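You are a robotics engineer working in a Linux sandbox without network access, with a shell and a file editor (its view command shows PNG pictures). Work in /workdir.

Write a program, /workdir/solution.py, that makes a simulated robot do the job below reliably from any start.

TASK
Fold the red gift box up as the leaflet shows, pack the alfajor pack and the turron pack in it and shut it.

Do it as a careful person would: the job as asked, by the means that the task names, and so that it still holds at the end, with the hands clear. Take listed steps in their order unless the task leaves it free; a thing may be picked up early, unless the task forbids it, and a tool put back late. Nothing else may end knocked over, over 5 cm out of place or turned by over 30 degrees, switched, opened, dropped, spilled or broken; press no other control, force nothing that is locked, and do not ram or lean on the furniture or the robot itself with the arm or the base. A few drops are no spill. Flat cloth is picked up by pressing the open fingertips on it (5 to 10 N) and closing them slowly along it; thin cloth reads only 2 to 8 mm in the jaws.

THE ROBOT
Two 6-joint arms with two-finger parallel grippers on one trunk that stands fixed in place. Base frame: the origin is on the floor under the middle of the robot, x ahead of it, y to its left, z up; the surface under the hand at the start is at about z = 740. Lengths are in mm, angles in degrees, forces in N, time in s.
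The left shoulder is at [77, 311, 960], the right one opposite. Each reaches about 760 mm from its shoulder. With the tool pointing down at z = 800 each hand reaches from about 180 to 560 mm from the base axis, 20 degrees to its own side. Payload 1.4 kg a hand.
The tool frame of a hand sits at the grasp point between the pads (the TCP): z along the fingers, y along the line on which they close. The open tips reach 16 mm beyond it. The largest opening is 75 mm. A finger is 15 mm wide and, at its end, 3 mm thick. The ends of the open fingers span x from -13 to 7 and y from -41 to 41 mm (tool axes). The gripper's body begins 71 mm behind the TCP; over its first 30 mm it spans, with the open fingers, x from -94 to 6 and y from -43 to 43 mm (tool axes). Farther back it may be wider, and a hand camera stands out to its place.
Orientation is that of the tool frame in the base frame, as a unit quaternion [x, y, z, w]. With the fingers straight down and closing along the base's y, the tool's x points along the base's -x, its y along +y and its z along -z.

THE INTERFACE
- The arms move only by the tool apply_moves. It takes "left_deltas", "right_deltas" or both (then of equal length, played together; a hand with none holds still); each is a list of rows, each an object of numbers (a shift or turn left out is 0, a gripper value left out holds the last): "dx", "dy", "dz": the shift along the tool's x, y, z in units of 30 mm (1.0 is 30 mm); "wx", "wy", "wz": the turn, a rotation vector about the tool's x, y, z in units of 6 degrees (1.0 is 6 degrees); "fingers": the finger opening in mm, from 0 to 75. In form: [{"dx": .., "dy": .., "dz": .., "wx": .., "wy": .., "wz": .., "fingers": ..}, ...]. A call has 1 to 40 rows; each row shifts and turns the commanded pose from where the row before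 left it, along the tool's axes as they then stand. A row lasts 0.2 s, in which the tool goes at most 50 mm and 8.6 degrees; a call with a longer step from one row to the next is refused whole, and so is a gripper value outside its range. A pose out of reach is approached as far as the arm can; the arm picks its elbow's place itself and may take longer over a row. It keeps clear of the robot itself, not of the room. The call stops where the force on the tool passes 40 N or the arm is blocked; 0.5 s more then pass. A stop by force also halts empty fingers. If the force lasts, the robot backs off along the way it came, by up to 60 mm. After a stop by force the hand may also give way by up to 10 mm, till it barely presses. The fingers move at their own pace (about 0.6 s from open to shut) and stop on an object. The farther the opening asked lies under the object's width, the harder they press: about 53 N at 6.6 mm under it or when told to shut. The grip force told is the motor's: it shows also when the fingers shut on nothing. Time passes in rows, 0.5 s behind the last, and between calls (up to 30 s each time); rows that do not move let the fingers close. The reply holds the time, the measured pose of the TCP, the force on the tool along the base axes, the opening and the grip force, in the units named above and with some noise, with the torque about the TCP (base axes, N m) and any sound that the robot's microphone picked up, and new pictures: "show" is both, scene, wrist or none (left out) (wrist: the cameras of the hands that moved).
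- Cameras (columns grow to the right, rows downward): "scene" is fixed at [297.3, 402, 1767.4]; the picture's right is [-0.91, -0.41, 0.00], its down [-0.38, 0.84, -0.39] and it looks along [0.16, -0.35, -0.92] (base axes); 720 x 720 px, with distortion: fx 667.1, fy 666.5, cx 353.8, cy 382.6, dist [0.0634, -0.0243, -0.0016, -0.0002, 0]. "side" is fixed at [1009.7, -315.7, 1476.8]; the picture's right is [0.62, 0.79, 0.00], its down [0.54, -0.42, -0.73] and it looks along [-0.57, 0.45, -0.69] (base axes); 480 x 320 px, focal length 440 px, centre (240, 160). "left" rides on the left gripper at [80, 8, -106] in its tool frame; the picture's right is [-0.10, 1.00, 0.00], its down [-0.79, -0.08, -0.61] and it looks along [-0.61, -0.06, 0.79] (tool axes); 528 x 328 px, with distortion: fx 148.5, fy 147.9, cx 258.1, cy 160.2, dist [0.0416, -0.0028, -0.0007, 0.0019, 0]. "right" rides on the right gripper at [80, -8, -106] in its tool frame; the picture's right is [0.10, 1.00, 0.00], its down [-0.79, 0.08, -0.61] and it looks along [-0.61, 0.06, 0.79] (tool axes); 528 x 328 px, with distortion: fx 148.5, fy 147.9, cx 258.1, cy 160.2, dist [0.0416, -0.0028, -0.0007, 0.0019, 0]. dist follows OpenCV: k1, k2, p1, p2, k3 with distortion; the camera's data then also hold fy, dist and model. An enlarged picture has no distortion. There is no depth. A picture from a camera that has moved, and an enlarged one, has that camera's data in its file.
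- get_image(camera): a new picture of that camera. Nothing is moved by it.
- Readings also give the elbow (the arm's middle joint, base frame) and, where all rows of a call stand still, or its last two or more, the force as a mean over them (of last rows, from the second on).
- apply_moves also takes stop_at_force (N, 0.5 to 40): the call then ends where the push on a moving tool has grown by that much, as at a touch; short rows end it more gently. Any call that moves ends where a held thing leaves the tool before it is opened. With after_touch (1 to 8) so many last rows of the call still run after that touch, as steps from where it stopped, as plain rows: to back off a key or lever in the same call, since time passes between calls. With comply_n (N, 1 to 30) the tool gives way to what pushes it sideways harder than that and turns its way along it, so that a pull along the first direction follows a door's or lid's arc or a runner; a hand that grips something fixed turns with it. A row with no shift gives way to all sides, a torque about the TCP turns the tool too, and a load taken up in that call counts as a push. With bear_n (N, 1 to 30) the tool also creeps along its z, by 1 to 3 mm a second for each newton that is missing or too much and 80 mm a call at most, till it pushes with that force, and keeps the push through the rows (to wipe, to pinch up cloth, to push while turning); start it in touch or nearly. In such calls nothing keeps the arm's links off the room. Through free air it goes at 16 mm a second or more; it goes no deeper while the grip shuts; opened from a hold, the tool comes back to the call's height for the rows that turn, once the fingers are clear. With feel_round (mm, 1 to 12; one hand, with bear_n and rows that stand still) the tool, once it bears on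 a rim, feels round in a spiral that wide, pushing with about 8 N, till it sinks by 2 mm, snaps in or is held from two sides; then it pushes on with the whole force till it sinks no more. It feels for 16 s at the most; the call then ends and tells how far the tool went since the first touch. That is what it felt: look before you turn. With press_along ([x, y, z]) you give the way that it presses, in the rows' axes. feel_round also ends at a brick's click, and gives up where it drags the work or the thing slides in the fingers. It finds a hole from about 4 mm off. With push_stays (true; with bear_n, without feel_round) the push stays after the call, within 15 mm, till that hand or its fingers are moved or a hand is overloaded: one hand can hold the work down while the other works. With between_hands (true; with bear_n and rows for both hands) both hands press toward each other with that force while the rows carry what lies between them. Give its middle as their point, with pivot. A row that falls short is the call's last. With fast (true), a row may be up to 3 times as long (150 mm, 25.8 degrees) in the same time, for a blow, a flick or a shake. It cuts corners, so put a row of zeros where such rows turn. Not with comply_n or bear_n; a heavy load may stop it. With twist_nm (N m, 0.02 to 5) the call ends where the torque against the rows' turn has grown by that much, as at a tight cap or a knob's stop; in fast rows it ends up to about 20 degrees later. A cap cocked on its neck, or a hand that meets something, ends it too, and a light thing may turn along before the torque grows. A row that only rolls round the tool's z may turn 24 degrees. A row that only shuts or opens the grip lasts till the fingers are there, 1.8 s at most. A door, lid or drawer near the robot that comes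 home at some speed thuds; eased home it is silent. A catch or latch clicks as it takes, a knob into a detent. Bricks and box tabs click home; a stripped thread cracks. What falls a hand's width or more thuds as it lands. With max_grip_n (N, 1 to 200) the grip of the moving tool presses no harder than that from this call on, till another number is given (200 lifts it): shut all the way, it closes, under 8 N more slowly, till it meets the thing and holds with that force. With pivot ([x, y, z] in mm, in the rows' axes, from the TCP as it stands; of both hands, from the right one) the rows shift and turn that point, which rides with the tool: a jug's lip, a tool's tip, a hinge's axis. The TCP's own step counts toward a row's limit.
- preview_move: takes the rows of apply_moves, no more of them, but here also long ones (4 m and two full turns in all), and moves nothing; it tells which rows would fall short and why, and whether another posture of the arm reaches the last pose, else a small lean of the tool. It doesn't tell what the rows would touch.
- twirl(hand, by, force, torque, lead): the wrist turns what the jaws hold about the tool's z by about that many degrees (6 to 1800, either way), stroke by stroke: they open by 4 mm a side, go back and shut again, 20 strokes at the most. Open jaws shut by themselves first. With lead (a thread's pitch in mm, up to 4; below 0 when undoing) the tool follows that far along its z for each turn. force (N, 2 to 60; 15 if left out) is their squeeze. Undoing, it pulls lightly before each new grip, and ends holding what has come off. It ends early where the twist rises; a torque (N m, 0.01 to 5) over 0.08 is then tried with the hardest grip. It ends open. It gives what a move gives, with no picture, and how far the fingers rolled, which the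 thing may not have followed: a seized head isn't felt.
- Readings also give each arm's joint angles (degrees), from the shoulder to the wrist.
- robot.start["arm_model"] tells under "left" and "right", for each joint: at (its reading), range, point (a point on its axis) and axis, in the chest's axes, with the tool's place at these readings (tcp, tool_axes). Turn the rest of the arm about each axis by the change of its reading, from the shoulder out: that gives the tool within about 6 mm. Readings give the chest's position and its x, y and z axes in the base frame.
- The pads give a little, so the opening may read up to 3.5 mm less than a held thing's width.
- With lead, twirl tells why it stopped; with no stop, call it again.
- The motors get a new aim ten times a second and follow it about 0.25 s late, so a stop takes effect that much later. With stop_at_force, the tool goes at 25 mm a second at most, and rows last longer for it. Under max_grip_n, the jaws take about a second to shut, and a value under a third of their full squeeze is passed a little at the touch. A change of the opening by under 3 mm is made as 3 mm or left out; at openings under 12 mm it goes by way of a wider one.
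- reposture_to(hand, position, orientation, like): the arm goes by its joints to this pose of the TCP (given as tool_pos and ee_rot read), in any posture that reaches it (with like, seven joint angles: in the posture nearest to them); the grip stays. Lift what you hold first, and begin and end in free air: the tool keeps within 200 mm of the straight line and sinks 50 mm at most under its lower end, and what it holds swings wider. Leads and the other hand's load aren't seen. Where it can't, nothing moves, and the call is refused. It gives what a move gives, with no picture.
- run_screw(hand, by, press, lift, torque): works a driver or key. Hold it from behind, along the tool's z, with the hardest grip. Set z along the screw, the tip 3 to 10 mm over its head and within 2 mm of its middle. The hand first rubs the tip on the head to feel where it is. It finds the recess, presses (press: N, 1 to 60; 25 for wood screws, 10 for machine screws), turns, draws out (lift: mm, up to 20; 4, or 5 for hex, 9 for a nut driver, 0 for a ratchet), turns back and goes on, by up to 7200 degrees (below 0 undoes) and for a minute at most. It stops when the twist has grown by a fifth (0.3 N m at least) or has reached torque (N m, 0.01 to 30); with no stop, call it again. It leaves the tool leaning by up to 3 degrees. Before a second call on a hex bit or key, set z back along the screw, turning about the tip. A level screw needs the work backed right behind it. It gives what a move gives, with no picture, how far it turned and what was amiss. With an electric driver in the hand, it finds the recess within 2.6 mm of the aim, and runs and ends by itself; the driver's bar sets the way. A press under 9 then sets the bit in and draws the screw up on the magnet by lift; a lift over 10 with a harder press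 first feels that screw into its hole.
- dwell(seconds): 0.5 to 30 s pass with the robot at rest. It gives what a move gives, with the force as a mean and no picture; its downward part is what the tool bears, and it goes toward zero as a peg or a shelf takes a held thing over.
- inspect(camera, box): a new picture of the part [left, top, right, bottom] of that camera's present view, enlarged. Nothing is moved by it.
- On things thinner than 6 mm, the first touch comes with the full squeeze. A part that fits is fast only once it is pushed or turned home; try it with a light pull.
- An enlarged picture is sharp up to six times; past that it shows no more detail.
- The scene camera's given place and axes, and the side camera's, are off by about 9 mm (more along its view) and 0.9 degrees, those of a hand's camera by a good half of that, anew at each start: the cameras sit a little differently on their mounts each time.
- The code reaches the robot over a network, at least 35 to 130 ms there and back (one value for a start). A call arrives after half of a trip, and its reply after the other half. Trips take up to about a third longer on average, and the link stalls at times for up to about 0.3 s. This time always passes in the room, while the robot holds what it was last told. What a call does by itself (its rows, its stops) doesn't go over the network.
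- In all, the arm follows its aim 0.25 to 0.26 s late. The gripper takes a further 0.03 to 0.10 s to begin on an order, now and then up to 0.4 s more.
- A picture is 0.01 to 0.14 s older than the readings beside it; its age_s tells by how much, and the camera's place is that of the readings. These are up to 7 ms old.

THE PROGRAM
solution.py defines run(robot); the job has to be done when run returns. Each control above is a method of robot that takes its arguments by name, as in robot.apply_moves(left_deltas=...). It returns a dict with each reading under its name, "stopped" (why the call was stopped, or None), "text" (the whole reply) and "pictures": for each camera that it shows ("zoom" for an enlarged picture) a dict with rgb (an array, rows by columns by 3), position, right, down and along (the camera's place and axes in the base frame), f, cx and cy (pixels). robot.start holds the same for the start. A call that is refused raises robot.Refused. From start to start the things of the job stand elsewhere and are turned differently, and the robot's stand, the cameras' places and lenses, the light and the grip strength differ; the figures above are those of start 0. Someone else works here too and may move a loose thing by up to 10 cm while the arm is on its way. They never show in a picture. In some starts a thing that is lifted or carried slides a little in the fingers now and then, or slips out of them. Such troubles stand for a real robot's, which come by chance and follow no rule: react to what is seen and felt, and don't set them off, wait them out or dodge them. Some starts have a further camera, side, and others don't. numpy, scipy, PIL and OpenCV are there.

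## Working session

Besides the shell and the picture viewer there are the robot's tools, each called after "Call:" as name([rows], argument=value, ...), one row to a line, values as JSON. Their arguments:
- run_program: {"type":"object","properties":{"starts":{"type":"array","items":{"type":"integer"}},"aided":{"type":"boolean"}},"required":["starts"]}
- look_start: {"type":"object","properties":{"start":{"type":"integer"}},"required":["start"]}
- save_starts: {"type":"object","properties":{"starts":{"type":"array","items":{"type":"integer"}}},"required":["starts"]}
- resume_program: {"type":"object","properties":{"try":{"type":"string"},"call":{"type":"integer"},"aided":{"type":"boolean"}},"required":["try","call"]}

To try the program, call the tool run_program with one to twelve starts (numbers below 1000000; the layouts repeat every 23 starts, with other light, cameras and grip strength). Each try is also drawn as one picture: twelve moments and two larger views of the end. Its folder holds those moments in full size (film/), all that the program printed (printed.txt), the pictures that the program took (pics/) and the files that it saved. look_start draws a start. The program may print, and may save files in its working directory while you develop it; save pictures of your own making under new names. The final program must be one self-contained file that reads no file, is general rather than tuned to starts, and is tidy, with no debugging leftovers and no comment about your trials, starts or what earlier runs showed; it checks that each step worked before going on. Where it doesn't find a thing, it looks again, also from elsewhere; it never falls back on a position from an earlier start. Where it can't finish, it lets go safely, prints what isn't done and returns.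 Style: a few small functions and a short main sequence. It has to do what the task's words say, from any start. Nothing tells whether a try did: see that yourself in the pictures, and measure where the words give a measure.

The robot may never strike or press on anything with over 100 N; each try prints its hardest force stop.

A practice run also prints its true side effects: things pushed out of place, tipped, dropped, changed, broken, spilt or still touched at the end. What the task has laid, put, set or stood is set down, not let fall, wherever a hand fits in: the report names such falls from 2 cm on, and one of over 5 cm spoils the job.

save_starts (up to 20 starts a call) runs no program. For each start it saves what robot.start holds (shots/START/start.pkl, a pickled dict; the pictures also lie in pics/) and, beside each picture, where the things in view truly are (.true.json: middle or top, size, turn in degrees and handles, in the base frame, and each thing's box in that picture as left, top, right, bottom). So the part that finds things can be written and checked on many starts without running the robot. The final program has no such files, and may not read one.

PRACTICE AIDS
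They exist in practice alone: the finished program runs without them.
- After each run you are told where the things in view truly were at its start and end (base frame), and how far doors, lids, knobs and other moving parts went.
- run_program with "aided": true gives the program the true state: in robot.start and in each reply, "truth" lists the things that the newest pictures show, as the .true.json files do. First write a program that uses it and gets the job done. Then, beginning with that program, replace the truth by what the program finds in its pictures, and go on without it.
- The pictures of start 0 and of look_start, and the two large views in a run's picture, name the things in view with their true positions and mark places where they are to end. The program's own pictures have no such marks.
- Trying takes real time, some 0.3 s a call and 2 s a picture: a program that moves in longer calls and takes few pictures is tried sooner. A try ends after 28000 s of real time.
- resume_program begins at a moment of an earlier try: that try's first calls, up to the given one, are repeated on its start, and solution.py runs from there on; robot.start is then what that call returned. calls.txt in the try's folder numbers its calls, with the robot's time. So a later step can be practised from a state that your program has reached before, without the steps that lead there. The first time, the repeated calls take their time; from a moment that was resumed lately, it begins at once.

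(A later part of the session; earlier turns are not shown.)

```bash
cd /workdir && ls && wc -l src/*.py && cat src/a_geo.py src/c_arm.py
```

```text
build.py
cal0.pkl
cal13.pkl
cal18.pkl
clear_rows.pkl
clr.py
dev.py
ed.py
err.py
exp.py
fake.py
fitclear.py
fitclear2.py
fitk.py
kin.py
layouts.pkl
lg.sh
lib0.py
load.py
montage.py
ov.sh
packs.pkl
pics
pin.py
runs
shots
solution.py
src
src_050
start0
t.py
t1.py
t10.py
t11.py
t12.py
t13.py
t14.py
t15.py
t16.py
t17.py
t18.py
t19.py
t2.py
t20.py
t21.py
t22.py
t23.py
t24.py
t25.py
t26.py
t27.py
t28.py
t29.py
t3.py
t30.py
t31.py
t32.py
t4.py
t5.py
t6.py
t7.py
t8.py
t9.py
util.py
v
vis.py
x_pinch.py
  122 src/a_geo.py
  225 src/b_vis.py
  194 src/c_arm.py
  190 src/d_job.py
  417 src/e_fold.py
   87 src/f_pack.py
  121 src/g_lid.py
   58 src/z_main.py
 1414 total
"""Fold the red gift box as its leaflet shows, pack the alfajor and the turron in it and shut it."""
import re
from contextlib import suppress
from itertools import product, zip_longest
from typing import NamedTuple

import cv2
import numpy as np
from scipy.ndimage import map_coordinates
from scipy.optimize import least_squares
from scipy.signal import fftconvolve
from scipy.spatial.transform import Rotation

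TABLE = 740.0
CARD = 3.0
X, Y, Z = np.eye(3)


class Failed(Exception):
    """A step did not work and the job cannot go on."""


# ---------------------------------------------------------------- poses (4 x 4 matrices, mm and degrees)

def sin(degrees):
    return np.sin(np.radians(degrees))


def cos(degrees):
    return np.cos(np.radians(degrees))


def unit(v):
    return np.asarray(v, float) / np.linalg.norm(v)


def pose(shift=(0, 0, 0), turn=(0, 0, 0)):
    T = np.eye(4)
    T[:3, :3] = cv2.Rodrigues(np.radians(np.asarray(turn, float)))[0]
    T[:3, 3] = shift
    return T


def about(point, turn):
    """A turn round an axis through the point."""
    return pose(point, turn) @ pose(-np.asarray(point, float))


def on_table(x, y, yaw):
    return pose((x, y, TABLE), yaw * Z)


def place(T, points):
    return np.asarray(points, float) @ T[:3, :3].T + T[:3, 3]


def step(A, B):
    """Shift and turn from A to B, in A's axes."""
    D = inv(A) @ B
    return D[:3, 3], Rotation.from_matrix(D[:3, :3]).as_rotvec(degrees=True)


def yaw_of(T):
    return np.degrees(np.arctan2(T[1, 0], T[0, 0]))


def is_near(A, B, slack):
    """Whether two poses are within so many millimetres, and a quarter as many degrees, of each other."""
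    return (np.linalg.norm(step(A, B), axis=1) < (slack, slack / 4)).all()


def wrap(angle):
    return (angle + 180) % 360 - 180


inv = np.linalg.inv


# ---------------------------------------------------------------- the box
# Box axes: origin under the middle of the floor, x along its length, y toward the lid, z up.
# A panel is (parent, point on its crease, way it points when flat, outline on the flat blank).

def mirrored(half):
    return half + [(-x, y) for x, y in reversed(half)]


def make_panels():
    wall = [(90.8, 59), (90.8, 124)]
    ear = [(90, 62.7), (144.7, 62.7), (144.7, 105.8), (120.3, 119.7), (90, 121.8)]
    wing = [(82, 125.8), (96, 130.5), (109.4, 138.2), (123.5, 153.6), (137.4, 176), (137.4, 212), (82, 231.3)]
    panels = {
        "floor": (None, (0, 0), Y, mirrored([(93.2, -59), (93.2, 59)])),
        "front": ("floor", (0, -59), -Y, mirrored([(x, -y) for x, y in wall] + [(10.6, -124), (7.5, -116.5), (1, -113.5)])),
        "back": ("floor", (0, 59), Y, mirrored(wall)),
        "lid": ("back", (0, 124.2), Y, mirrored([(82.4, 124.2), (82.4, 238.8)])),
        "flap": ("lid", (0, 239), Y, mirrored([(77.1, 239), (77.1, 275), (74.3, 286), (66.5, 293.8), (54.5, 296.4)])),
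    }
    for name, s in (("left", -1), ("right", 1)):
        for part, parent, crease, outline in (
                ("front ear", "front", 90, [(x, -y) for x, y in ear]),
                ("back ear", "back", 90, ear),
                ("outer", "floor", 93.2, [(93.2, -60.3), (158.6, -60.3), (158.6, 60.3), (93.2, 60.3)]),
                ("top", name + " outer", 158.3, [(158.3, -56.4), (165.1, -56.1), (165.1, 56.1), (158.3, 56.4)]),
                ("inner", name + " top", 165.1, [(165.1, -56.1), (228, -53), (228, 53), (165.1, 56.1)]),
                ("wing", "lid", 82, wing)):
            panels[f"{name} {part}"] = (parent, (s * crease, 0), s * X, [(s * x, y) for x, y in outline])
    return panels


PANELS = make_panels()
OUTLINES = {name: np.array([(x, y, CARD / 2) for x, y in panel[3]]) for name, panel in PANELS.items()}
BLANK = np.concatenate(list(OUTLINES.values()))


def fold(box, angles):
    """Where each panel of the flat blank gets to, with the box at this pose and these creases bent."""
    frames = {None: box}
    for name, (parent, crease, way, _) in PANELS.items():
        frames[name] = frames[parent]
        if angles.get(name):
            frames[name] = frames[parent] @ about((*crease, CARD / 2), angles[name] * np.array([way[1], -way[0], 0]))
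    return frames


# ---------------------------------------------------------------- the arms

LINKS = np.array([(20, 0, 0), (0, 0, 264), (-60, 0, 245), (0, 0, 74), (0, 0, 0), (44, 0, 166.3)])
AXES = np.array([Z, Y, Y, Y, X, Z])
LIMITS = np.array([(-148, -88, 30, -88, -88, -118), (148, 118, 175, 88, 88, 118)])
SPRINGS = np.array([235, 265, 235, 18.5, 18.5, 18.5]) * 1e3  # N mm per radian
UNREAD_SPRINGS = np.repeat([1100e3, 250e3], 3)  # the part of that give which the readings do not show
ERROR_SIZES = np.repeat([3, 3, 20, 2, 6, 1], 3)  # of the joints' zeros, the shoulder's pose and the camera's mount
HAND = [*product((-95, 7), (-47, 47), [-60]), *product([101], (-21, 21), (-106, -134))]  # the corners of the gripper's body and camera
SLOW, STEADY, FAST = 6, 25, 100  # mm a row


class Goal(NamedTuple):
    """A true pose of the tool, the fingers' opening, and the force that the tips are to put on something at this y of the tool."""
    pose: np.ndarray
    fingers: float = None
    force: np.ndarray = np.zeros(3)
    finger: float = 0


def tool(tip, along, bulge, finger=0):
    """The tool with its tip at a point; finger is the y of that point on the tool, bulge the way its body stands out."""
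    z = unit(along)
    y = unit(np.cross(bulge, z))
    T = pose(tip)
    T[:3, :3] = np.c_[np.cross(y, z), y, z]
    return T @ pose((-1, -finger, -16))


def tip_height(T, opening):
    corners = [(x, y * (opening / 2 + 2.5), 16) for x in (-5, 7) for y in (-1, 1)]
    return place(T, corners)[:, 2].min() - TABLE


def resting(T, opening, height):
    """The pose shifted so that the lowest corner of the fingertips is this high above the table."""
    return pose((height - tip_height(T, opening)) * Z) @ T


def raised(T, by):
    return pose(by * Z) @ T


class Arm:
    """An arm's kinematics, with the errors by which its true poses differ from the ones it reads."""

    def __init__(self, name, side):
        self.name, self.side = name, side
        self.shoulder = np.array([60, 300 * side, 960])
        self.errors = np.zeros(18)
        self.drop = 0
        self.command = self.read = self.force = self.opening = None

    def take(self, reading):
        self.read = pose(reading[self.name + "_tool_pos"])
        self.read[:3, :3] = Rotation.from_quat(reading[self.name + "_ee_rot"]).as_matrix()
        self.force = np.array(reading[self.name + "_contact_force"])
        self.opening = reading[self.name + "_gripper_width"]

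    def chain(self, joints):
        """The frames of the six joints and of the tool."""
        frames = [pose(self.shoulder)]
        for angle, axis, link in zip(joints, AXES, LINKS):
            frames.append(frames[-1] @ pose(turn=angle * axis) @ pose(link))
        return frames

    def joints(self, T):
        """The joint angles that give this pose; not numbers if it is out of reach."""
        wrist = place(T, -LINKS[5]) - self.shoulder
        bearing = np.degrees(np.arctan2(wrist[1], wrist[0]))
        pitch, roll, spin = Rotation.from_matrix((pose(turn=-bearing * Z) @ T)[:3, :3]).as_euler("YXZ", degrees=True)
        pitch = (pitch + 30) % 360 - 30
        out, up = np.hypot(*wrist[:2]) - 20 - 74 * sin(pitch), wrist[2] - 74 * cos(pitch)
        upper, fore = np.linalg.norm(LINKS[1:3], axis=1)
        bend = (out ** 2 + up ** 2 - upper ** 2 - fore ** 2) / (2 * upper * fore)
        bend = np.arccos(bend) if abs(bend) < 1 else np.nan
        lift = np.degrees(np.arctan2(out, up) - np.arctan2(fore * np.sin(bend), upper + fore * np.cos(bend)))
        elbow = np.degrees(bend + np.arctan2(60, 245))
        return np.array([bearing, lift, elbow, pitch - lift - elbow, roll, spin])

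    def base(self):
        return pose(self.errors[6:9] - self.drop * Z) @ about(self.shoulder, self.errors[9:12])

    def give(self, joints, force, springs, finger=0):
        """How far the soft joints give to a force on the fingertips."""
        *frames, end = self.chain(joints)
        levers = [np.cross(F[:3, :3] @ axis, place(end, (0, finger, 16)) - F[:3, 3]) for F, axis in zip(frames, AXES)]
        return np.degrees(np.array(levers) @ force / springs)

    def true(self, read=None, force=np.zeros(3)):
        joints = self.joints(self.read if read is None else read) + self.errors[:6]
        return self.base() @ self.chain(joints + self.give(joints, force, UNREAD_SPRINGS))[-1]

    def aim(self, goal):
        """The joint angles to ask for, with the lead that the goal's force needs."""
        joints = self.joints(inv(self.base()) @ goal.pose)
        return joints if np.isnan(joints).any() else joints - self.errors[:6] + self.give(joints, goal.force, SPRINGS, goal.finger)

    def room(self, goal):
        """The degrees that the joints have left, or the millimetres that the hand has, at this goal or the worst of these goals."""
        if not isinstance(goal, Goal):
            return min(map(self.room, goal))
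        joints = self.aim(goal)
        clear = place(goal.pose, HAND)[:, 2].min() - TABLE + 4
        return np.nan_to_num(np.min([*joints - LIMITS[0], *LIMITS[1] - joints, clear]), nan=-90)

    def rows(self, goal, count):
        """Rows that take the command to the goal, by the joints."""
        if self.room(goal) < 0:
            raise Failed(f"the {self.name} hand cannot reach {goal.pose[:3, 3].round()}")
        poses = [self.chain(q)[-1] for q in np.linspace(self.joints(self.command), self.aim(goal), count + 1)]
        steps = [step(A, B) for A, B in zip(poses, poses[1:])]
        fingers = {} if goal.fingers is None else {"fingers": float(goal.fingers)}
        return [dict(zip(("dx", "dy", "dz", "wx", "wy", "wz"), np.r_[shift / 30, turn / 6].tolist()), **fingers)
                for shift, turn in steps], poses[-1]

    def row_count(self, goal, pace):
        rows, _ = self.rows(goal, 4)
        sizes = np.linalg.norm(np.array([list(row.values())[:6] for row in rows]).reshape(-1, 2, 3), axis=2) * (30, 6)
        return max(1, int(np.ceil(4 * (sizes / (pace, np.interp(pace, (SLOW, STEADY, FAST), (4, 7, 20)))).max() - 0.01)))

    def parked(self):
        return Goal(tool((230, 480 * self.side, 965), -Z, (cos(50), self.side * sin(50), 0)))


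class Rig:
    """Both arms and the cameras."""

    def __init__(self, robot):
        self.robot = robot
        self.troubles = Failed, robot.Refused
        self.arms = self.left, self.right = Arm("left", 1), Arm("right", -1)
        self.scene_pose = None
        self.clicks = 0
        self.take(robot.start, rebase=True)

    def take(self, reading, rebase=False):
        self.clicks += reading["text"].count("click")
        for arm in self.arms:
            arm.take(reading)
            if rebase:
                arm.command = arm.read

    def move(self, paths, pace=STEADY, holding=True, **options):
        """Take the arms through their goals, in step with each other.

        A move that is cut short has failed, unless the hands hold nothing and only let card slip from between the fingers.
        """
        rows, legs_done = {arm: [] for arm in paths}, []
        for done, goals in enumerate(zip_longest(*paths.values())):
            legs = [(arm, goal) for arm, goal in zip(paths, goals) if goal]
            count = max(arm.row_count(goal, pace) for arm, goal in legs)
            legs_done += [done] * count
            for arm, goal in legs:
                more, arm.command = arm.rows(goal, count)
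                rows[arm] += more
        total = len(legs_done)
        for first in range(0, total, 40):
            deltas = {arm.name + "_deltas": (rows[arm] + [{"dx": 0}] * total)[first:min(first + 40, total)] for arm in paths}
            reply = self.robot.apply_moves(**deltas, fast=pace > STEADY, **options)
            short = reply["stopped"] or "short by" in reply["text"] and "a pose was out of reach"
            self.take(reply, rebase=short)
            dev.moved(self, paths, reply)  #D
            slipped = re.search(r"row (\d+).*held thing left", short or "")
            if slipped and not holding:
                done = legs_done[min(total, first + int(slipped[1])) - 1]
                return self.move({arm: path[done:] or path[-1:] for arm, path in paths.items()}, pace, holding, **options)
            if short:
                raise Failed("a move was cut short: " + short)

    def wait(self, seconds):
        self.take(self.robot.dwell(seconds=seconds))

    def picture(self, camera):
        """A view with the pose that the robot states for it."""
        reply = self.robot.get_image(camera=camera)
        dev.saw(reply)  #D
        return View(reply["pictures"][camera])

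    def scene_view(self):
        view = self.picture("scene")
        view.pose = self.scene_pose
        return view

    def hand_view(self, arm):
        view = self.picture(arm.name)
        view.pose = camera_pose(arm, arm.read, view.pose)
        return view


def camera_pose(arm, read, stated):
    return arm.true(read) @ inv(read) @ stated @ pose(arm.errors[12:15], arm.errors[15:])
```

```bash
cd /workdir && cat src/b_vis.py
```

```text
# ---------------------------------------------------------------- seeing

class View:
    """A picture with its camera's lens and stated pose."""

    def __init__(self, picture):
        self.rgb = cv2.GaussianBlur(np.asarray(picture["rgb"], np.float32), (0, 0), 0.6)
        r, g, b = np.moveaxis(self.rgb, 2, 0)
        self.red = (r - g) / (r + g + 20)
        self.warm = (r - b) / (r + b + 20)
        self.card = np.where(self.red > 0.28, 1.0, np.where(self.red > 0.03, -1.0, 0.0))  # 0 where the grey robot may hide it
        self.focal = np.array([picture["f"], picture.get("fy", picture["f"])])
        self.centre = np.array([picture["cx"], picture["cy"]])
        self.dist = picture.get("dist", np.zeros(5))
        self.pose = pose(picture["position"])
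        self.pose[:3, :3] = Rotation.from_matrix(np.c_[picture["right"], picture["down"], picture["along"]]).as_matrix()

    def project(self, points):
        d = (np.asarray(points, float) - self.pose[:3, 3]) @ self.pose[:3, :3]
        x, y = np.moveaxis(d[..., :2] / np.maximum(d[..., 2:], 1), -1, 0)
        k1, k2, p1, p2, k3 = self.dist
        r2 = np.minimum(x * x + y * y, 6)
        k = 1 + k1 * r2 + k2 * r2 ** 2 + k3 * r2 ** 3
        bent = [x * k + 2 * p1 * x * y + p2 * (r2 + 2 * x * x), y * k + p1 * (r2 + 2 * y * y) + 2 * p2 * x * y]
        return self.centre + self.focal * np.stack(bent, -1)

    def cover(self, frames):
        """The pixels that the card would cover."""
        mask = np.zeros(self.red.shape, np.float32)
        for name, outline in OUTLINES.items():
            ring = np.linspace(outline, np.roll(outline, -1, 0), 6, axis=1).reshape(-1, 3)
            pixels = np.clip(self.project(face(self, frames[name], ring)), -2000, 2000)
            cv2.fillPoly(mask, [np.int32(pixels * 16)], 1, shift=4)
        return mask


def sample(image, pixels):
    return map_coordinates(image, [pixels[..., 1], pixels[..., 0]], order=1, cval=np.nan)


def face(view, frame, points):
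    """Points of a panel, on the face that the camera sees."""
    normal = frame[:3, 2]
    return place(frame, points) + normal * CARD / 2 * np.sign((view.pose[:3, 3] - place(frame, points[0])) @ normal)


def rim_points(outline, spacing=5):
    """Points along a panel's edges, each with the way along the edge and the way out of the panel."""
    rows = []
    for a, b in zip(outline, np.roll(outline, -1, 0)):
        along, out = unit(b - a), np.cross(unit(b - a), Z)
        out *= np.sign(out @ (a - outline.mean(0)))
        rows += [(a + along * s, along, out) for s in np.arange(3, np.linalg.norm(b - a) - 2.9, spacing)]
    return np.array(rows)


RIMS = {name: rim_points(outline) for name, outline in OUTLINES.items()}


def rim_pixels(view, frames, shift=None):
    """The picture's places of all rim points; shift moves them a millimetre along (1) or out of (2) their edge."""
    return view.project(np.concatenate(
        [face(view, frames[name], rim[:, 0] + (rim[:, shift] if shift else 0)) for name, rim in RIMS.items()]))


def find_edges(view, frames, reach):
    """For the rim points on the card's silhouette: where red ends, looking across the edge by reach pixels."""
    at = rim_pixels(view, frames)
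    across = (rim_pixels(view, frames, 1) - at)[:, ::-1] * (1, -1)
    across /= np.linalg.norm(across, axis=1, keepdims=True) + 1e-9
    across *= np.sign(((rim_pixels(view, frames, 2) - at) * across).sum(1, keepdims=True))
    cover = view.cover(frames)
    free = (sample(cover, at + 2.5 * across) < 0.2) & (sample(cover, at + 5 * across) < 0.2)
    offsets = np.arange(-reach - 2, reach + 2.1, 0.5)
    line = at[:, None] + offsets[:, None] * across[:, None]
    red, warm = sample(view.red, line), sample(view.warm, line)
    drop = np.nan_to_num(red[:, :-8] - red[:, 8:]) * (red[:, :-8] > 0.25) * (red[:, 8:] < 0.25) * (warm[:, 8:] > 0.06)
    window = drop.argmax(1)[:, None] + np.arange(8)
    slope = np.take_along_axis(np.nan_to_num(red[:, :-1] - red[:, 1:]), window, 1).clip(1e-4) ** 2
    found = ((offsets[window] + 0.25) * slope).sum(1) / slope.sum(1)
    return at + found[:, None] * across, across, free & (drop.max(1) > 0.15)


def fit_edges(views, model, x, spread, reaches=(14, 7, 3, 2)):
    """Adjust x, held near its start by spread, till the card's outline fits the views.

    model(x) gives the panels' frames and may set the views' poses. Returns x and the edge points that fit in each view.
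    """
    def misses(x):
        frames = model(x)
        return [((rim_pixels(view, frames) - at) * across).sum(1)[ok] for view, (at, across, ok) in zip(views, edges)]

    start = np.array(x, float)
    for reach in reaches:
        frames = model(x)
        edges = [find_edges(view, frames, reach) for view in views]
        soft = reach / 5

        def cost(x):
            miss = np.concatenate(misses(x))
            return np.r_[np.sign(miss) * soft * np.sqrt(np.log1p((miss / soft) ** 2)), (x - start) / spread]

        x = least_squares(cost, x, x_scale=spread, max_nfev=12).x
    return x, [int((abs(miss) < 1).sum()) for miss in misses(x)]


GRID = 4.0
PLAN = np.stack(np.meshgrid(np.arange(0, 1000, GRID), np.arange(-600, 700, GRID), indexing="ij"), -1)


def from_above(view, image, height=0):
    """The image laid out over PLAN, at a height above the table."""
    return sample(image, view.project(np.dstack([PLAN, np.full(PLAN.shape[:2], TABLE + height)])))


def best_match(evidence, outlines_at, yaws):
    """The pose on the table at which some outlines hold the most evidence; outlines_at(yaw) gives them about the origin."""
    best = (-np.inf, None)
    for yaw in yaws:
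        shape = np.zeros((201, 201), np.float32)
        for outline in outlines_at(yaw):
            cv2.fillPoly(shape, [np.int32(outline[:, 1::-1] / GRID + 100.5)], 1)
        score = fftconvolve(evidence, shape[::-1, ::-1], "same")
        if score.max() > best[0]:
            best = (score.max(), on_table(*PLAN[np.unravel_index(score.argmax(), score.shape)], yaw))
    return best[1]


def match_box(view, near, angles, yaws):
    """Roughly where the box stands, from the red that a view shows; near is a first guess, for the perspective."""
    def outlines_at(yaw):
        frames, eye = fold(on_table(*near[:2, 3], yaw), angles), view.pose[:3, 3]
        rays = [place(frames[name], outline) - eye for name, outline in OUTLINES.items()]
        return [eye + ray * (TABLE - eye[2]) / ray[:, 2:] - near[:3, 3] for ray in rays]

    return best_match(np.nan_to_num(from_above(view, view.card)), outlines_at, yaws)


def match_angles(views, box, angles, free):
    """Roughly how far the free creases are bent, from the red that the views show."""
    def merit(name, angle):
        frames = fold(box, {**angles, name: angle})
        return sum((view.cover(frames) * view.card).sum() for view in views) - 2 * abs(angle - angles.get(name, 0))

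    for name in free:
        angles = {**angles, name: max(range(0, 121, 4), key=lambda angle: merit(name, angle))}
    return angles


def find_blank(view):
    """The flat blank's pose as this view has it, and the camera's true pose beside it."""
    box = match_box(view, on_table(0, 0, 0), {}, range(0, 360, 4))
    frames, stated = fold(box, {}), view.pose

    def model(x):
        view.pose = stated @ pose(x[:3], x[3:])
        return frames

    _, (points,) = fit_edges([view], model, np.zeros(6), np.array([30, 30, 30, 6, 6, 6]))
    seen, view.pose = view.pose, stated
    return (box, seen) if points > 80 else (None, None)


def free_room(view, box):
    """The bare table round the flat blank: its near edge (x), its far end (x), and where the packs and their board begin (y)."""
    card = cv2.dilate(np.uint8(from_above(view, view.cover(fold(box, {}))) > 0), np.ones((5, 5)))
    shades = [np.log(from_above(view, view.rgb[..., colour]) + 15) for colour in (0, 2)]
    edges = np.uint8((sum(np.hypot(*np.gradient(shade)) for shade in shades) > 0.13) & (card == 0))
    lines = cv2.morphologyEx(cv2.dilate(edges, np.ones((2, 1))), cv2.MORPH_OPEN, np.ones((1, 16)))
    xs, ys = PLAN[:, 0, 0], PLAN[0, :, 1]
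    x, y, _ = place(box, (0, 50, 0))
    near = max(xs[(xs < 350) & (cv2.dilate(lines, np.ones((5, 1)))[:, abs(ys) < 380].sum(1) > 75)], default=x - 150)
    far = min(xs[(xs > near + 400) & (edges[:, abs(ys - 170) < 220].sum(1) > 8)], default=near + 450)
    packs = [top for score, top in (find_label(view, name, MID_TABLE, 380) for name in LABELS) if score > 0.62]
    margins = np.array([*product((-1, 1), (-1, 1), [0])]) * (70, 50 if len(packs) == 2 else 140, 0)
    right = max((place(top, margins)[:, 1].max() for top in packs), default=y - 250)
    return near, far, right


def draw_label(ground, bars, rings=()):
    """A pack's top, a pixel to the millimetre, with its print as bars (two corners and a colour) and rings."""
    def pixel(x, y):
        return int(4 * x + 210), int(4 * y + 96)

    label = np.full((192, 420, 3), ground, np.float32)
    for a, b, colour in bars:
        cv2.rectangle(label, pixel(*a), pixel(*b), colour, -1)
    for ring in rings:
        cv2.circle(label, pixel(*ring), 37, (205, 198, 197), -1)
        cv2.circle(label, pixel(*ring), 37, (170, 115, 65), 7)
    return cv2.GaussianBlur(cv2.resize(label, (105, 48), interpolation=cv2.INTER_AREA), (0, 0), 1)


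MID_TABLE = pose((450, -100, TABLE + 28))
LABELS = {
    "alfajor": draw_label((200, 187, 165), [((-46, 6.5), (45, 17.7), (160, 138, 115)), ((26, -17), (46, -10), (160, 140, 118))],
                          [(x, -9.5) for x in (-36.3, -14, 8.5)]),
    "turron": draw_label((65, 25, 90), [((-46, 4.4), (45, 19.4), (115, 75, 112)), ((25.5, -17.4), (46.7, -11), (115, 75, 112)),
                                        ((-46, -19.9), (19.3, -0.4), (178, 125, 62))]),
}


def match_label(view, name, near, reach, yaws, grid=1):
    """How well a pack's label matches at best, and its pose there: in the plane of near, within reach of it, turned by one of the yaws."""
    label = cv2.resize(LABELS[name], None, fx=1 / grid, fy=1 / grid, interpolation=cv2.INTER_AREA)
    steps = np.arange(-reach - 60, reach + 60.1, grid)
    pixels = np.float32(view.project(place(near, np.stack(np.meshgrid(steps, steps, [0]), -1)[:, :, 0])))
    flat = cv2.remap(view.rgb, pixels, None, cv2.INTER_LINEAR)
    flat += np.random.default_rng(0).normal(0, 2, flat.shape)  # so that blank places match nothing
    middle, best = (len(steps) - 1) / 2, (-1, near)
    for yaw in yaws:
        turned = cv2.warpAffine(flat, cv2.getRotationMatrix2D((middle, middle), yaw, 1), flat.shape[:2], borderMode=cv2.BORDER_REFLECT)
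        _, score, _, corner = cv2.minMaxLoc(cv2.matchTemplate(turned, label, cv2.TM_CCOEFF_NORMED))
        if score > best[0]:
            shift = grid * (corner + (np.array(label.shape[1::-1]) - 1) / 2 - middle)
            best = (score, near @ pose(turn=yaw * Z) @ pose((*shift, 0)))
    return best


def find_label(view, name, near, reach):
    """The match and the pose of a pack's top, at any turn, lying on the board or on the table."""
    _, rough = match_label(view, name, near, reach, range(0, 360, 6), 2)
    return max((match_label(view, name, raised(rough, TABLE + top - rough[2, 3]), 20, range(-5, 6)) for top in (28, 20)), key=lambda fit: fit[0] + fit[1][2, 3] / 250)
```

```bash
cd /workdir && cat src/d_job.py src/z_main.py
```

```text
# ---------------------------------------------------------------- keeping track of the box

class Job:
    """The robot, and what is known of the box and of the room round it."""

    def __init__(self, robot):
        self.rig = Rig(robot)
        self.box = None
        self.angles = {}
        self.loose = []  # the creases whose angles are measured at each look
        self.near = self.far = self.right = None


def fit_box(views, box, angles, free, spread, reaches):
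    """The box's pose and the angles of its free creases that fit the views, and how many edge points agree."""
    def state(x):
        return box @ pose((x[0], x[1], 0), x[2] * Z), {**angles, **dict(zip(free, x[3:]))}

    start = [0, 0, 0] + [angles.get(name, 0) for name in free]
    x, points = fit_edges(views, lambda x: fold(*state(x)), start, np.array([spread, spread, spread / 3] + [15] * len(free)), reaches)
    return *state(x), sum(points)


def locate(job, arms=(), free=(), turn=60):
    """Look where the box is and how far some creases are bent; returns how far it lay from where it was thought to be."""
    before, view = job.box, job.rig.scene_view()
    guesses = (before, match_box(view, before, job.angles, yaw_of(before) + np.arange(-turn, turn + 1, 4)))
    fits = [fit_box([view], box, match_angles([view], box, job.angles, free), free, 10, (10, 5, 2)) for box in guesses]
    job.box, job.angles, points = max(fits, key=lambda fit: fit[2])
    dev.log("  scene fit", job.box[:2, 3], round(yaw_of(job.box), 1), [f[2] for f in fits], {k: round(job.angles[k]) for k in free})  #D
    if arms:
        views = [job.rig.hand_view(arm) for arm in arms]
        dev.keep(job, arms, views)  #D
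        job.box, job.angles, more = fit_box(views, job.box, job.angles, free, 2, (5, 3, 2))
        points += more
        dev.log("  hand fit", job.box[:2, 3], round(yaw_of(job.box), 1), more, {k: round(job.angles[k]) for k in free})  #D
    if points < 30:
        raise Failed("the box is not to be seen")
    return np.linalg.norm(place(before, OUTLINES["floor"]) - place(job.box, OUTLINES["floor"]), axis=1).max()


def park(job, *arms):
    paths = {arm: [Goal(raised(arm.true(), max(0, 110 - tip_height(arm.true(), 0)))), arm.parked()] for arm in arms}
    job.rig.move(paths, FAST)


def within_reach(arm, paths, enough=12):
    """The first of these paths for which the joints have enough room, else the one with the most."""
    best = (-np.inf, None)
    for path in paths:
        best = max(best, (arm.room(path), path), key=lambda rated: rated[0])
        if best[0] >= enough:
            break
    return best[1]


def survey(job):
    """Find the blank and the bare table round it."""
    rig = job.rig
    park(job, *rig.arms)
    view = rig.picture("scene")
    job.box, rig.scene_pose = find_blank(view)
    if job.box is None:
        raise Failed("the flat box is not to be seen")
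    view.pose = rig.scene_pose
    job.near, job.far, job.right = free_room(view, job.box)
    dev.log("box", job.box[:2, 3], round(yaw_of(job.box)), "room", job.near, job.far, job.right)  #D


def viewpoint(arm, target, forward, sideways, spin):
    """A pose from which the hand's camera sees the target; the leans and the spin count from the way out of the shoulder."""
    out = unit((target - arm.shoulder) * (1, 1, 0))
    T = pose(turn=arm.side * sideways * out + forward * np.cross(out, Z)) @ pose(turn=arm.side * spin * Z) @ tool((0, 0, 0), -Z, out)
    sight = T[:3, :3] @ (-0.6, 0, 0.8)
    T[:3, 3] = target + 120 * Z - 130 * sight * (1, 1, 0)
    return within_reach(arm, [Goal(pose(-back * out) @ T, 75) for back in range(0, 400, 20)], 6)


def calibrate(job, arm):
    """Work out an arm's errors from its camera's views of the flat blank."""
    rig, shots = job.rig, []
    for lean in ((0, 0, 0), (0, -38, -10), (20, -30, -70), (30, 0, -40), (25, 15, 30), (0, 25, 85), (-5, -15, 50)):
        goal = viewpoint(arm, np.maximum(place(job.box, (0, 50, 0)), (430, 0, 0)), *lean)
        rig.move({arm: [goal, goal]}, FAST)
        view = rig.picture(arm.name)
        shots.append((view, arm.read, view.pose))
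    park(job, arm)
    if locate(job) > 2:
        return False
    frames = fold(job.box, {})

    def model(errors):
        arm.errors = errors
        for view, read, stated in shots:
            view.pose = camera_pose(arm, read, stated)
        return frames

    arm.errors, points = fit_edges([shot[0] for shot in shots], model, np.zeros(18), ERROR_SIZES, (28, 20, 12, 6, 3, 2))
    dev.log("calibrated", arm.name, arm.errors, points)  #D
    return min(points) > 50


def learn_arms(job):
    for arm in job.rig.arms:
        if not any(calibrate(job, arm) for _ in range(3)):
            raise Failed(f"the {arm.name} hand's camera does not agree with the arm")


# ---------------------------------------------------------------- sliding the flat blank

HUB = np.array([0, 52, 0])  # the blank lies within 252 mm of this point
SPOTS = [(s * x, y, 0) for s in (-1, 1) for x, y in ((196, 0), (126, 0), (116, -90), (116, 90), (108, 190), (45, 267), (55, -92), (45, 180))]


def pressing(arm, point, force):
    """The shut fingertips on the card at this point, leaning as the reach asks."""
    out = (point - arm.shoulder) * (1, 1, 0)
    lean = np.interp(np.linalg.norm(out), (400, 640), (0, 45))
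    return Goal(resting(tool(point, sin(lean) * unit(out) - cos(lean) * Z, out), 0, CARD), 0, force)


def press(job, goals, height=CARD):
    """Set the fingertips down on something this high and press; the touch tells how far off each arm's height is."""
    for _ in range(3):
        job.rig.move({arm: [Goal(raised(goal.pose, 6), goal.fingers)] for arm, goal in goals.items()})
        job.rig.move({arm: [Goal(goal.pose), goal] for arm, goal in goals.items()}, 10)
        misses = [tip_height(arm.true(force=arm.force), arm.opening) - height for arm in goals]
        for arm, miss in zip(goals, misses):
            arm.drop += miss
            dev.log("  drop", arm.name, round(arm.drop, 1))  #D
        if max(map(abs, misses)) < 3:
            return


def slide_course(job, target):
    """Poses for the blank: to where it has room to turn, round, and on to the target."""
    start, turn = job.box, wrap(yaw_of(target) - yaw_of(job.box))
    hub = place(target, HUB)
    if abs(turn) > 25:
        hub[:2] = min(hub[0], job.far - 258), max(hub[1], job.right + 258)
    stops = [np.r_[place(start, HUB)[:2], 0], np.r_[hub[:2], 0], np.r_[hub[:2], turn], np.r_[place(target, HUB)[:2], turn]]
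    course = [x for a, b in zip(stops, stops[1:]) for x in np.linspace(a, b, 1 + round(abs((b - a) / (20, 20, 6)).max()))[1:]]
    return [start] + [on_table(x, y, yaw_of(start) + yaw) @ pose(-HUB) for x, y, yaw in course]


def best_stroke(job, course):
    """The two spots by which the hands can take the blank farthest along its course, as their tracks."""
    tracks = [np.array([place(box, spot) for box in course]) for spot in SPOTS]

    def can_press(arm, track):
        reach = np.linalg.norm((track - arm.shoulder)[:, :2], axis=1)
        return (reach > 200) & (reach < 640) & (track[:, 0] > max(job.near + 20, 230))

    def merit(pair):
        left, right = pair
        apart = np.linalg.norm(left[0] - right[0])
        good = can_press(job.rig.left, left) & can_press(job.rig.right, right) & (left[:, 1] - right[:, 1] > 110)
        return int(np.cumprod(good).sum()) * (apart > 290), apart

    pair = max(((left, right) for left in tracks for right in tracks), key=merit)
    return [track[:merit(pair)[0]] for track in pair]


def slide_blank(job, target):
    """Slide the flat blank to the target under the fingertips of both hands."""
    rig = job.rig
    for _ in range(8):
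        locate(job)
        course = slide_course(job, target)
        if is_near(job.box, target, 26):
            return
        tracks = dict(zip(rig.arms, best_stroke(job, course)))
        count = len(tracks[rig.left])
        dev.log("stroke", count, "of", len(course), [place(inv(job.box), t[:1]) for t in tracks.values()])  #D
        if count < 2:
            break
        rig.move({arm: [Goal(raised(pressing(arm, track[0], 0).pose, height), 0) for height in (90, 25)] for arm, track in tracks.items()}, FAST)
        if locate(job) < 12:
            press(job, {arm: pressing(arm, track[0], -8 * Z) for arm, track in tracks.items()})
            rig.move({arm: [pressing(arm, b, 4 * unit(b - a) - 8 * Z) for a, b in zip(track, track[1:])] for arm, track in tracks.items()})
            job.box = course[count - 1]
        rig.move({arm: [Goal(raised(arm.true(), height)) for height in (10, 90)] for arm in rig.arms})
    raise Failed("the flat box could not be slid into reach")


def lay_out(job):
    """Lay the blank with its lid to the left, where each hand gets at one of the long walls."""
    slide_blank(job, on_table(min(max(400, job.near + 125), job.far - 245), max(90, job.right + 165), 10))


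# ---------------------------------------------------------------- the job

def clear_hands(job):
    """Open the hands, draw them back along their fingers and park them, as far as each of these can be done."""
    rig = job.rig
    with suppress(*rig.troubles):
        rig.move({arm: [Goal(arm.true(), min(75, arm.opening + 15))] for arm in rig.arms}, holding=False, max_grip_n=200)
    for arm in rig.arms:
        with suppress(*rig.troubles):
            rig.move({arm: within_reach(arm, [[Goal(arm.true() @ pose(-back * Z))] for back in (60, 30, 0)], 1)}, holding=False)
        with suppress(*rig.troubles):
            park(job, arm)


def attempt(job, action, tries=3):
    """Do a step, and begin it anew if it goes wrong. Returns what went wrong last, if it never worked."""
    for again in range(tries):
        try:
            if again and job.box is not None:
                locate(job, [], job.loose, 180)
            return action(job)
        except job.rig.troubles as trouble:
            dev.log("FAILED", action.__name__, trouble)  #D
            reason = str(trouble)
            if action.__name__ not in dev.retry: return reason  #D
            clear_hands(job)
    return reason


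def run(robot):
    robot = dev.wrap(robot)  #D
    job = Job(robot)
    steps = [("finding the box", survey),
             ("calibrating the arms", learn_arms),
             ("loosening the front wall", loosen_front),
             ("loosening the tuck flap", loosen_flap),
             ("raising the back wall", raise_back_wall),
             ("raising the front wall", raise_front_wall),
             ("folding the left ears", fold_left_ears),
             ("folding the right ears", fold_right_ears),
             ("closing the right side", close_right_side),
             ("closing the left side", close_left_side),
             ("packing the alfajor", pack_alfajor),
             ("packing the turron", pack_turron),
             ("folding the tuck flap", fold_flap),
             ("folding the wings", fold_wings),
             ("leading the wings in", lead_wings_in),
             ("shutting the lid", shut_lid)]
    steps = dev.begin(job, [(f.__name__, f) for _, f in steps])  #D
    for done, (name, action) in enumerate(steps):
        dev.save(name, job)  #D
        trouble = attempt(job, action)
        if trouble:
            print(f"Stopped while {name}: {trouble}. Not done: {', '.join(name for name, _ in steps[done:])}.")
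            return
    dev.save("end", job)  #D
```

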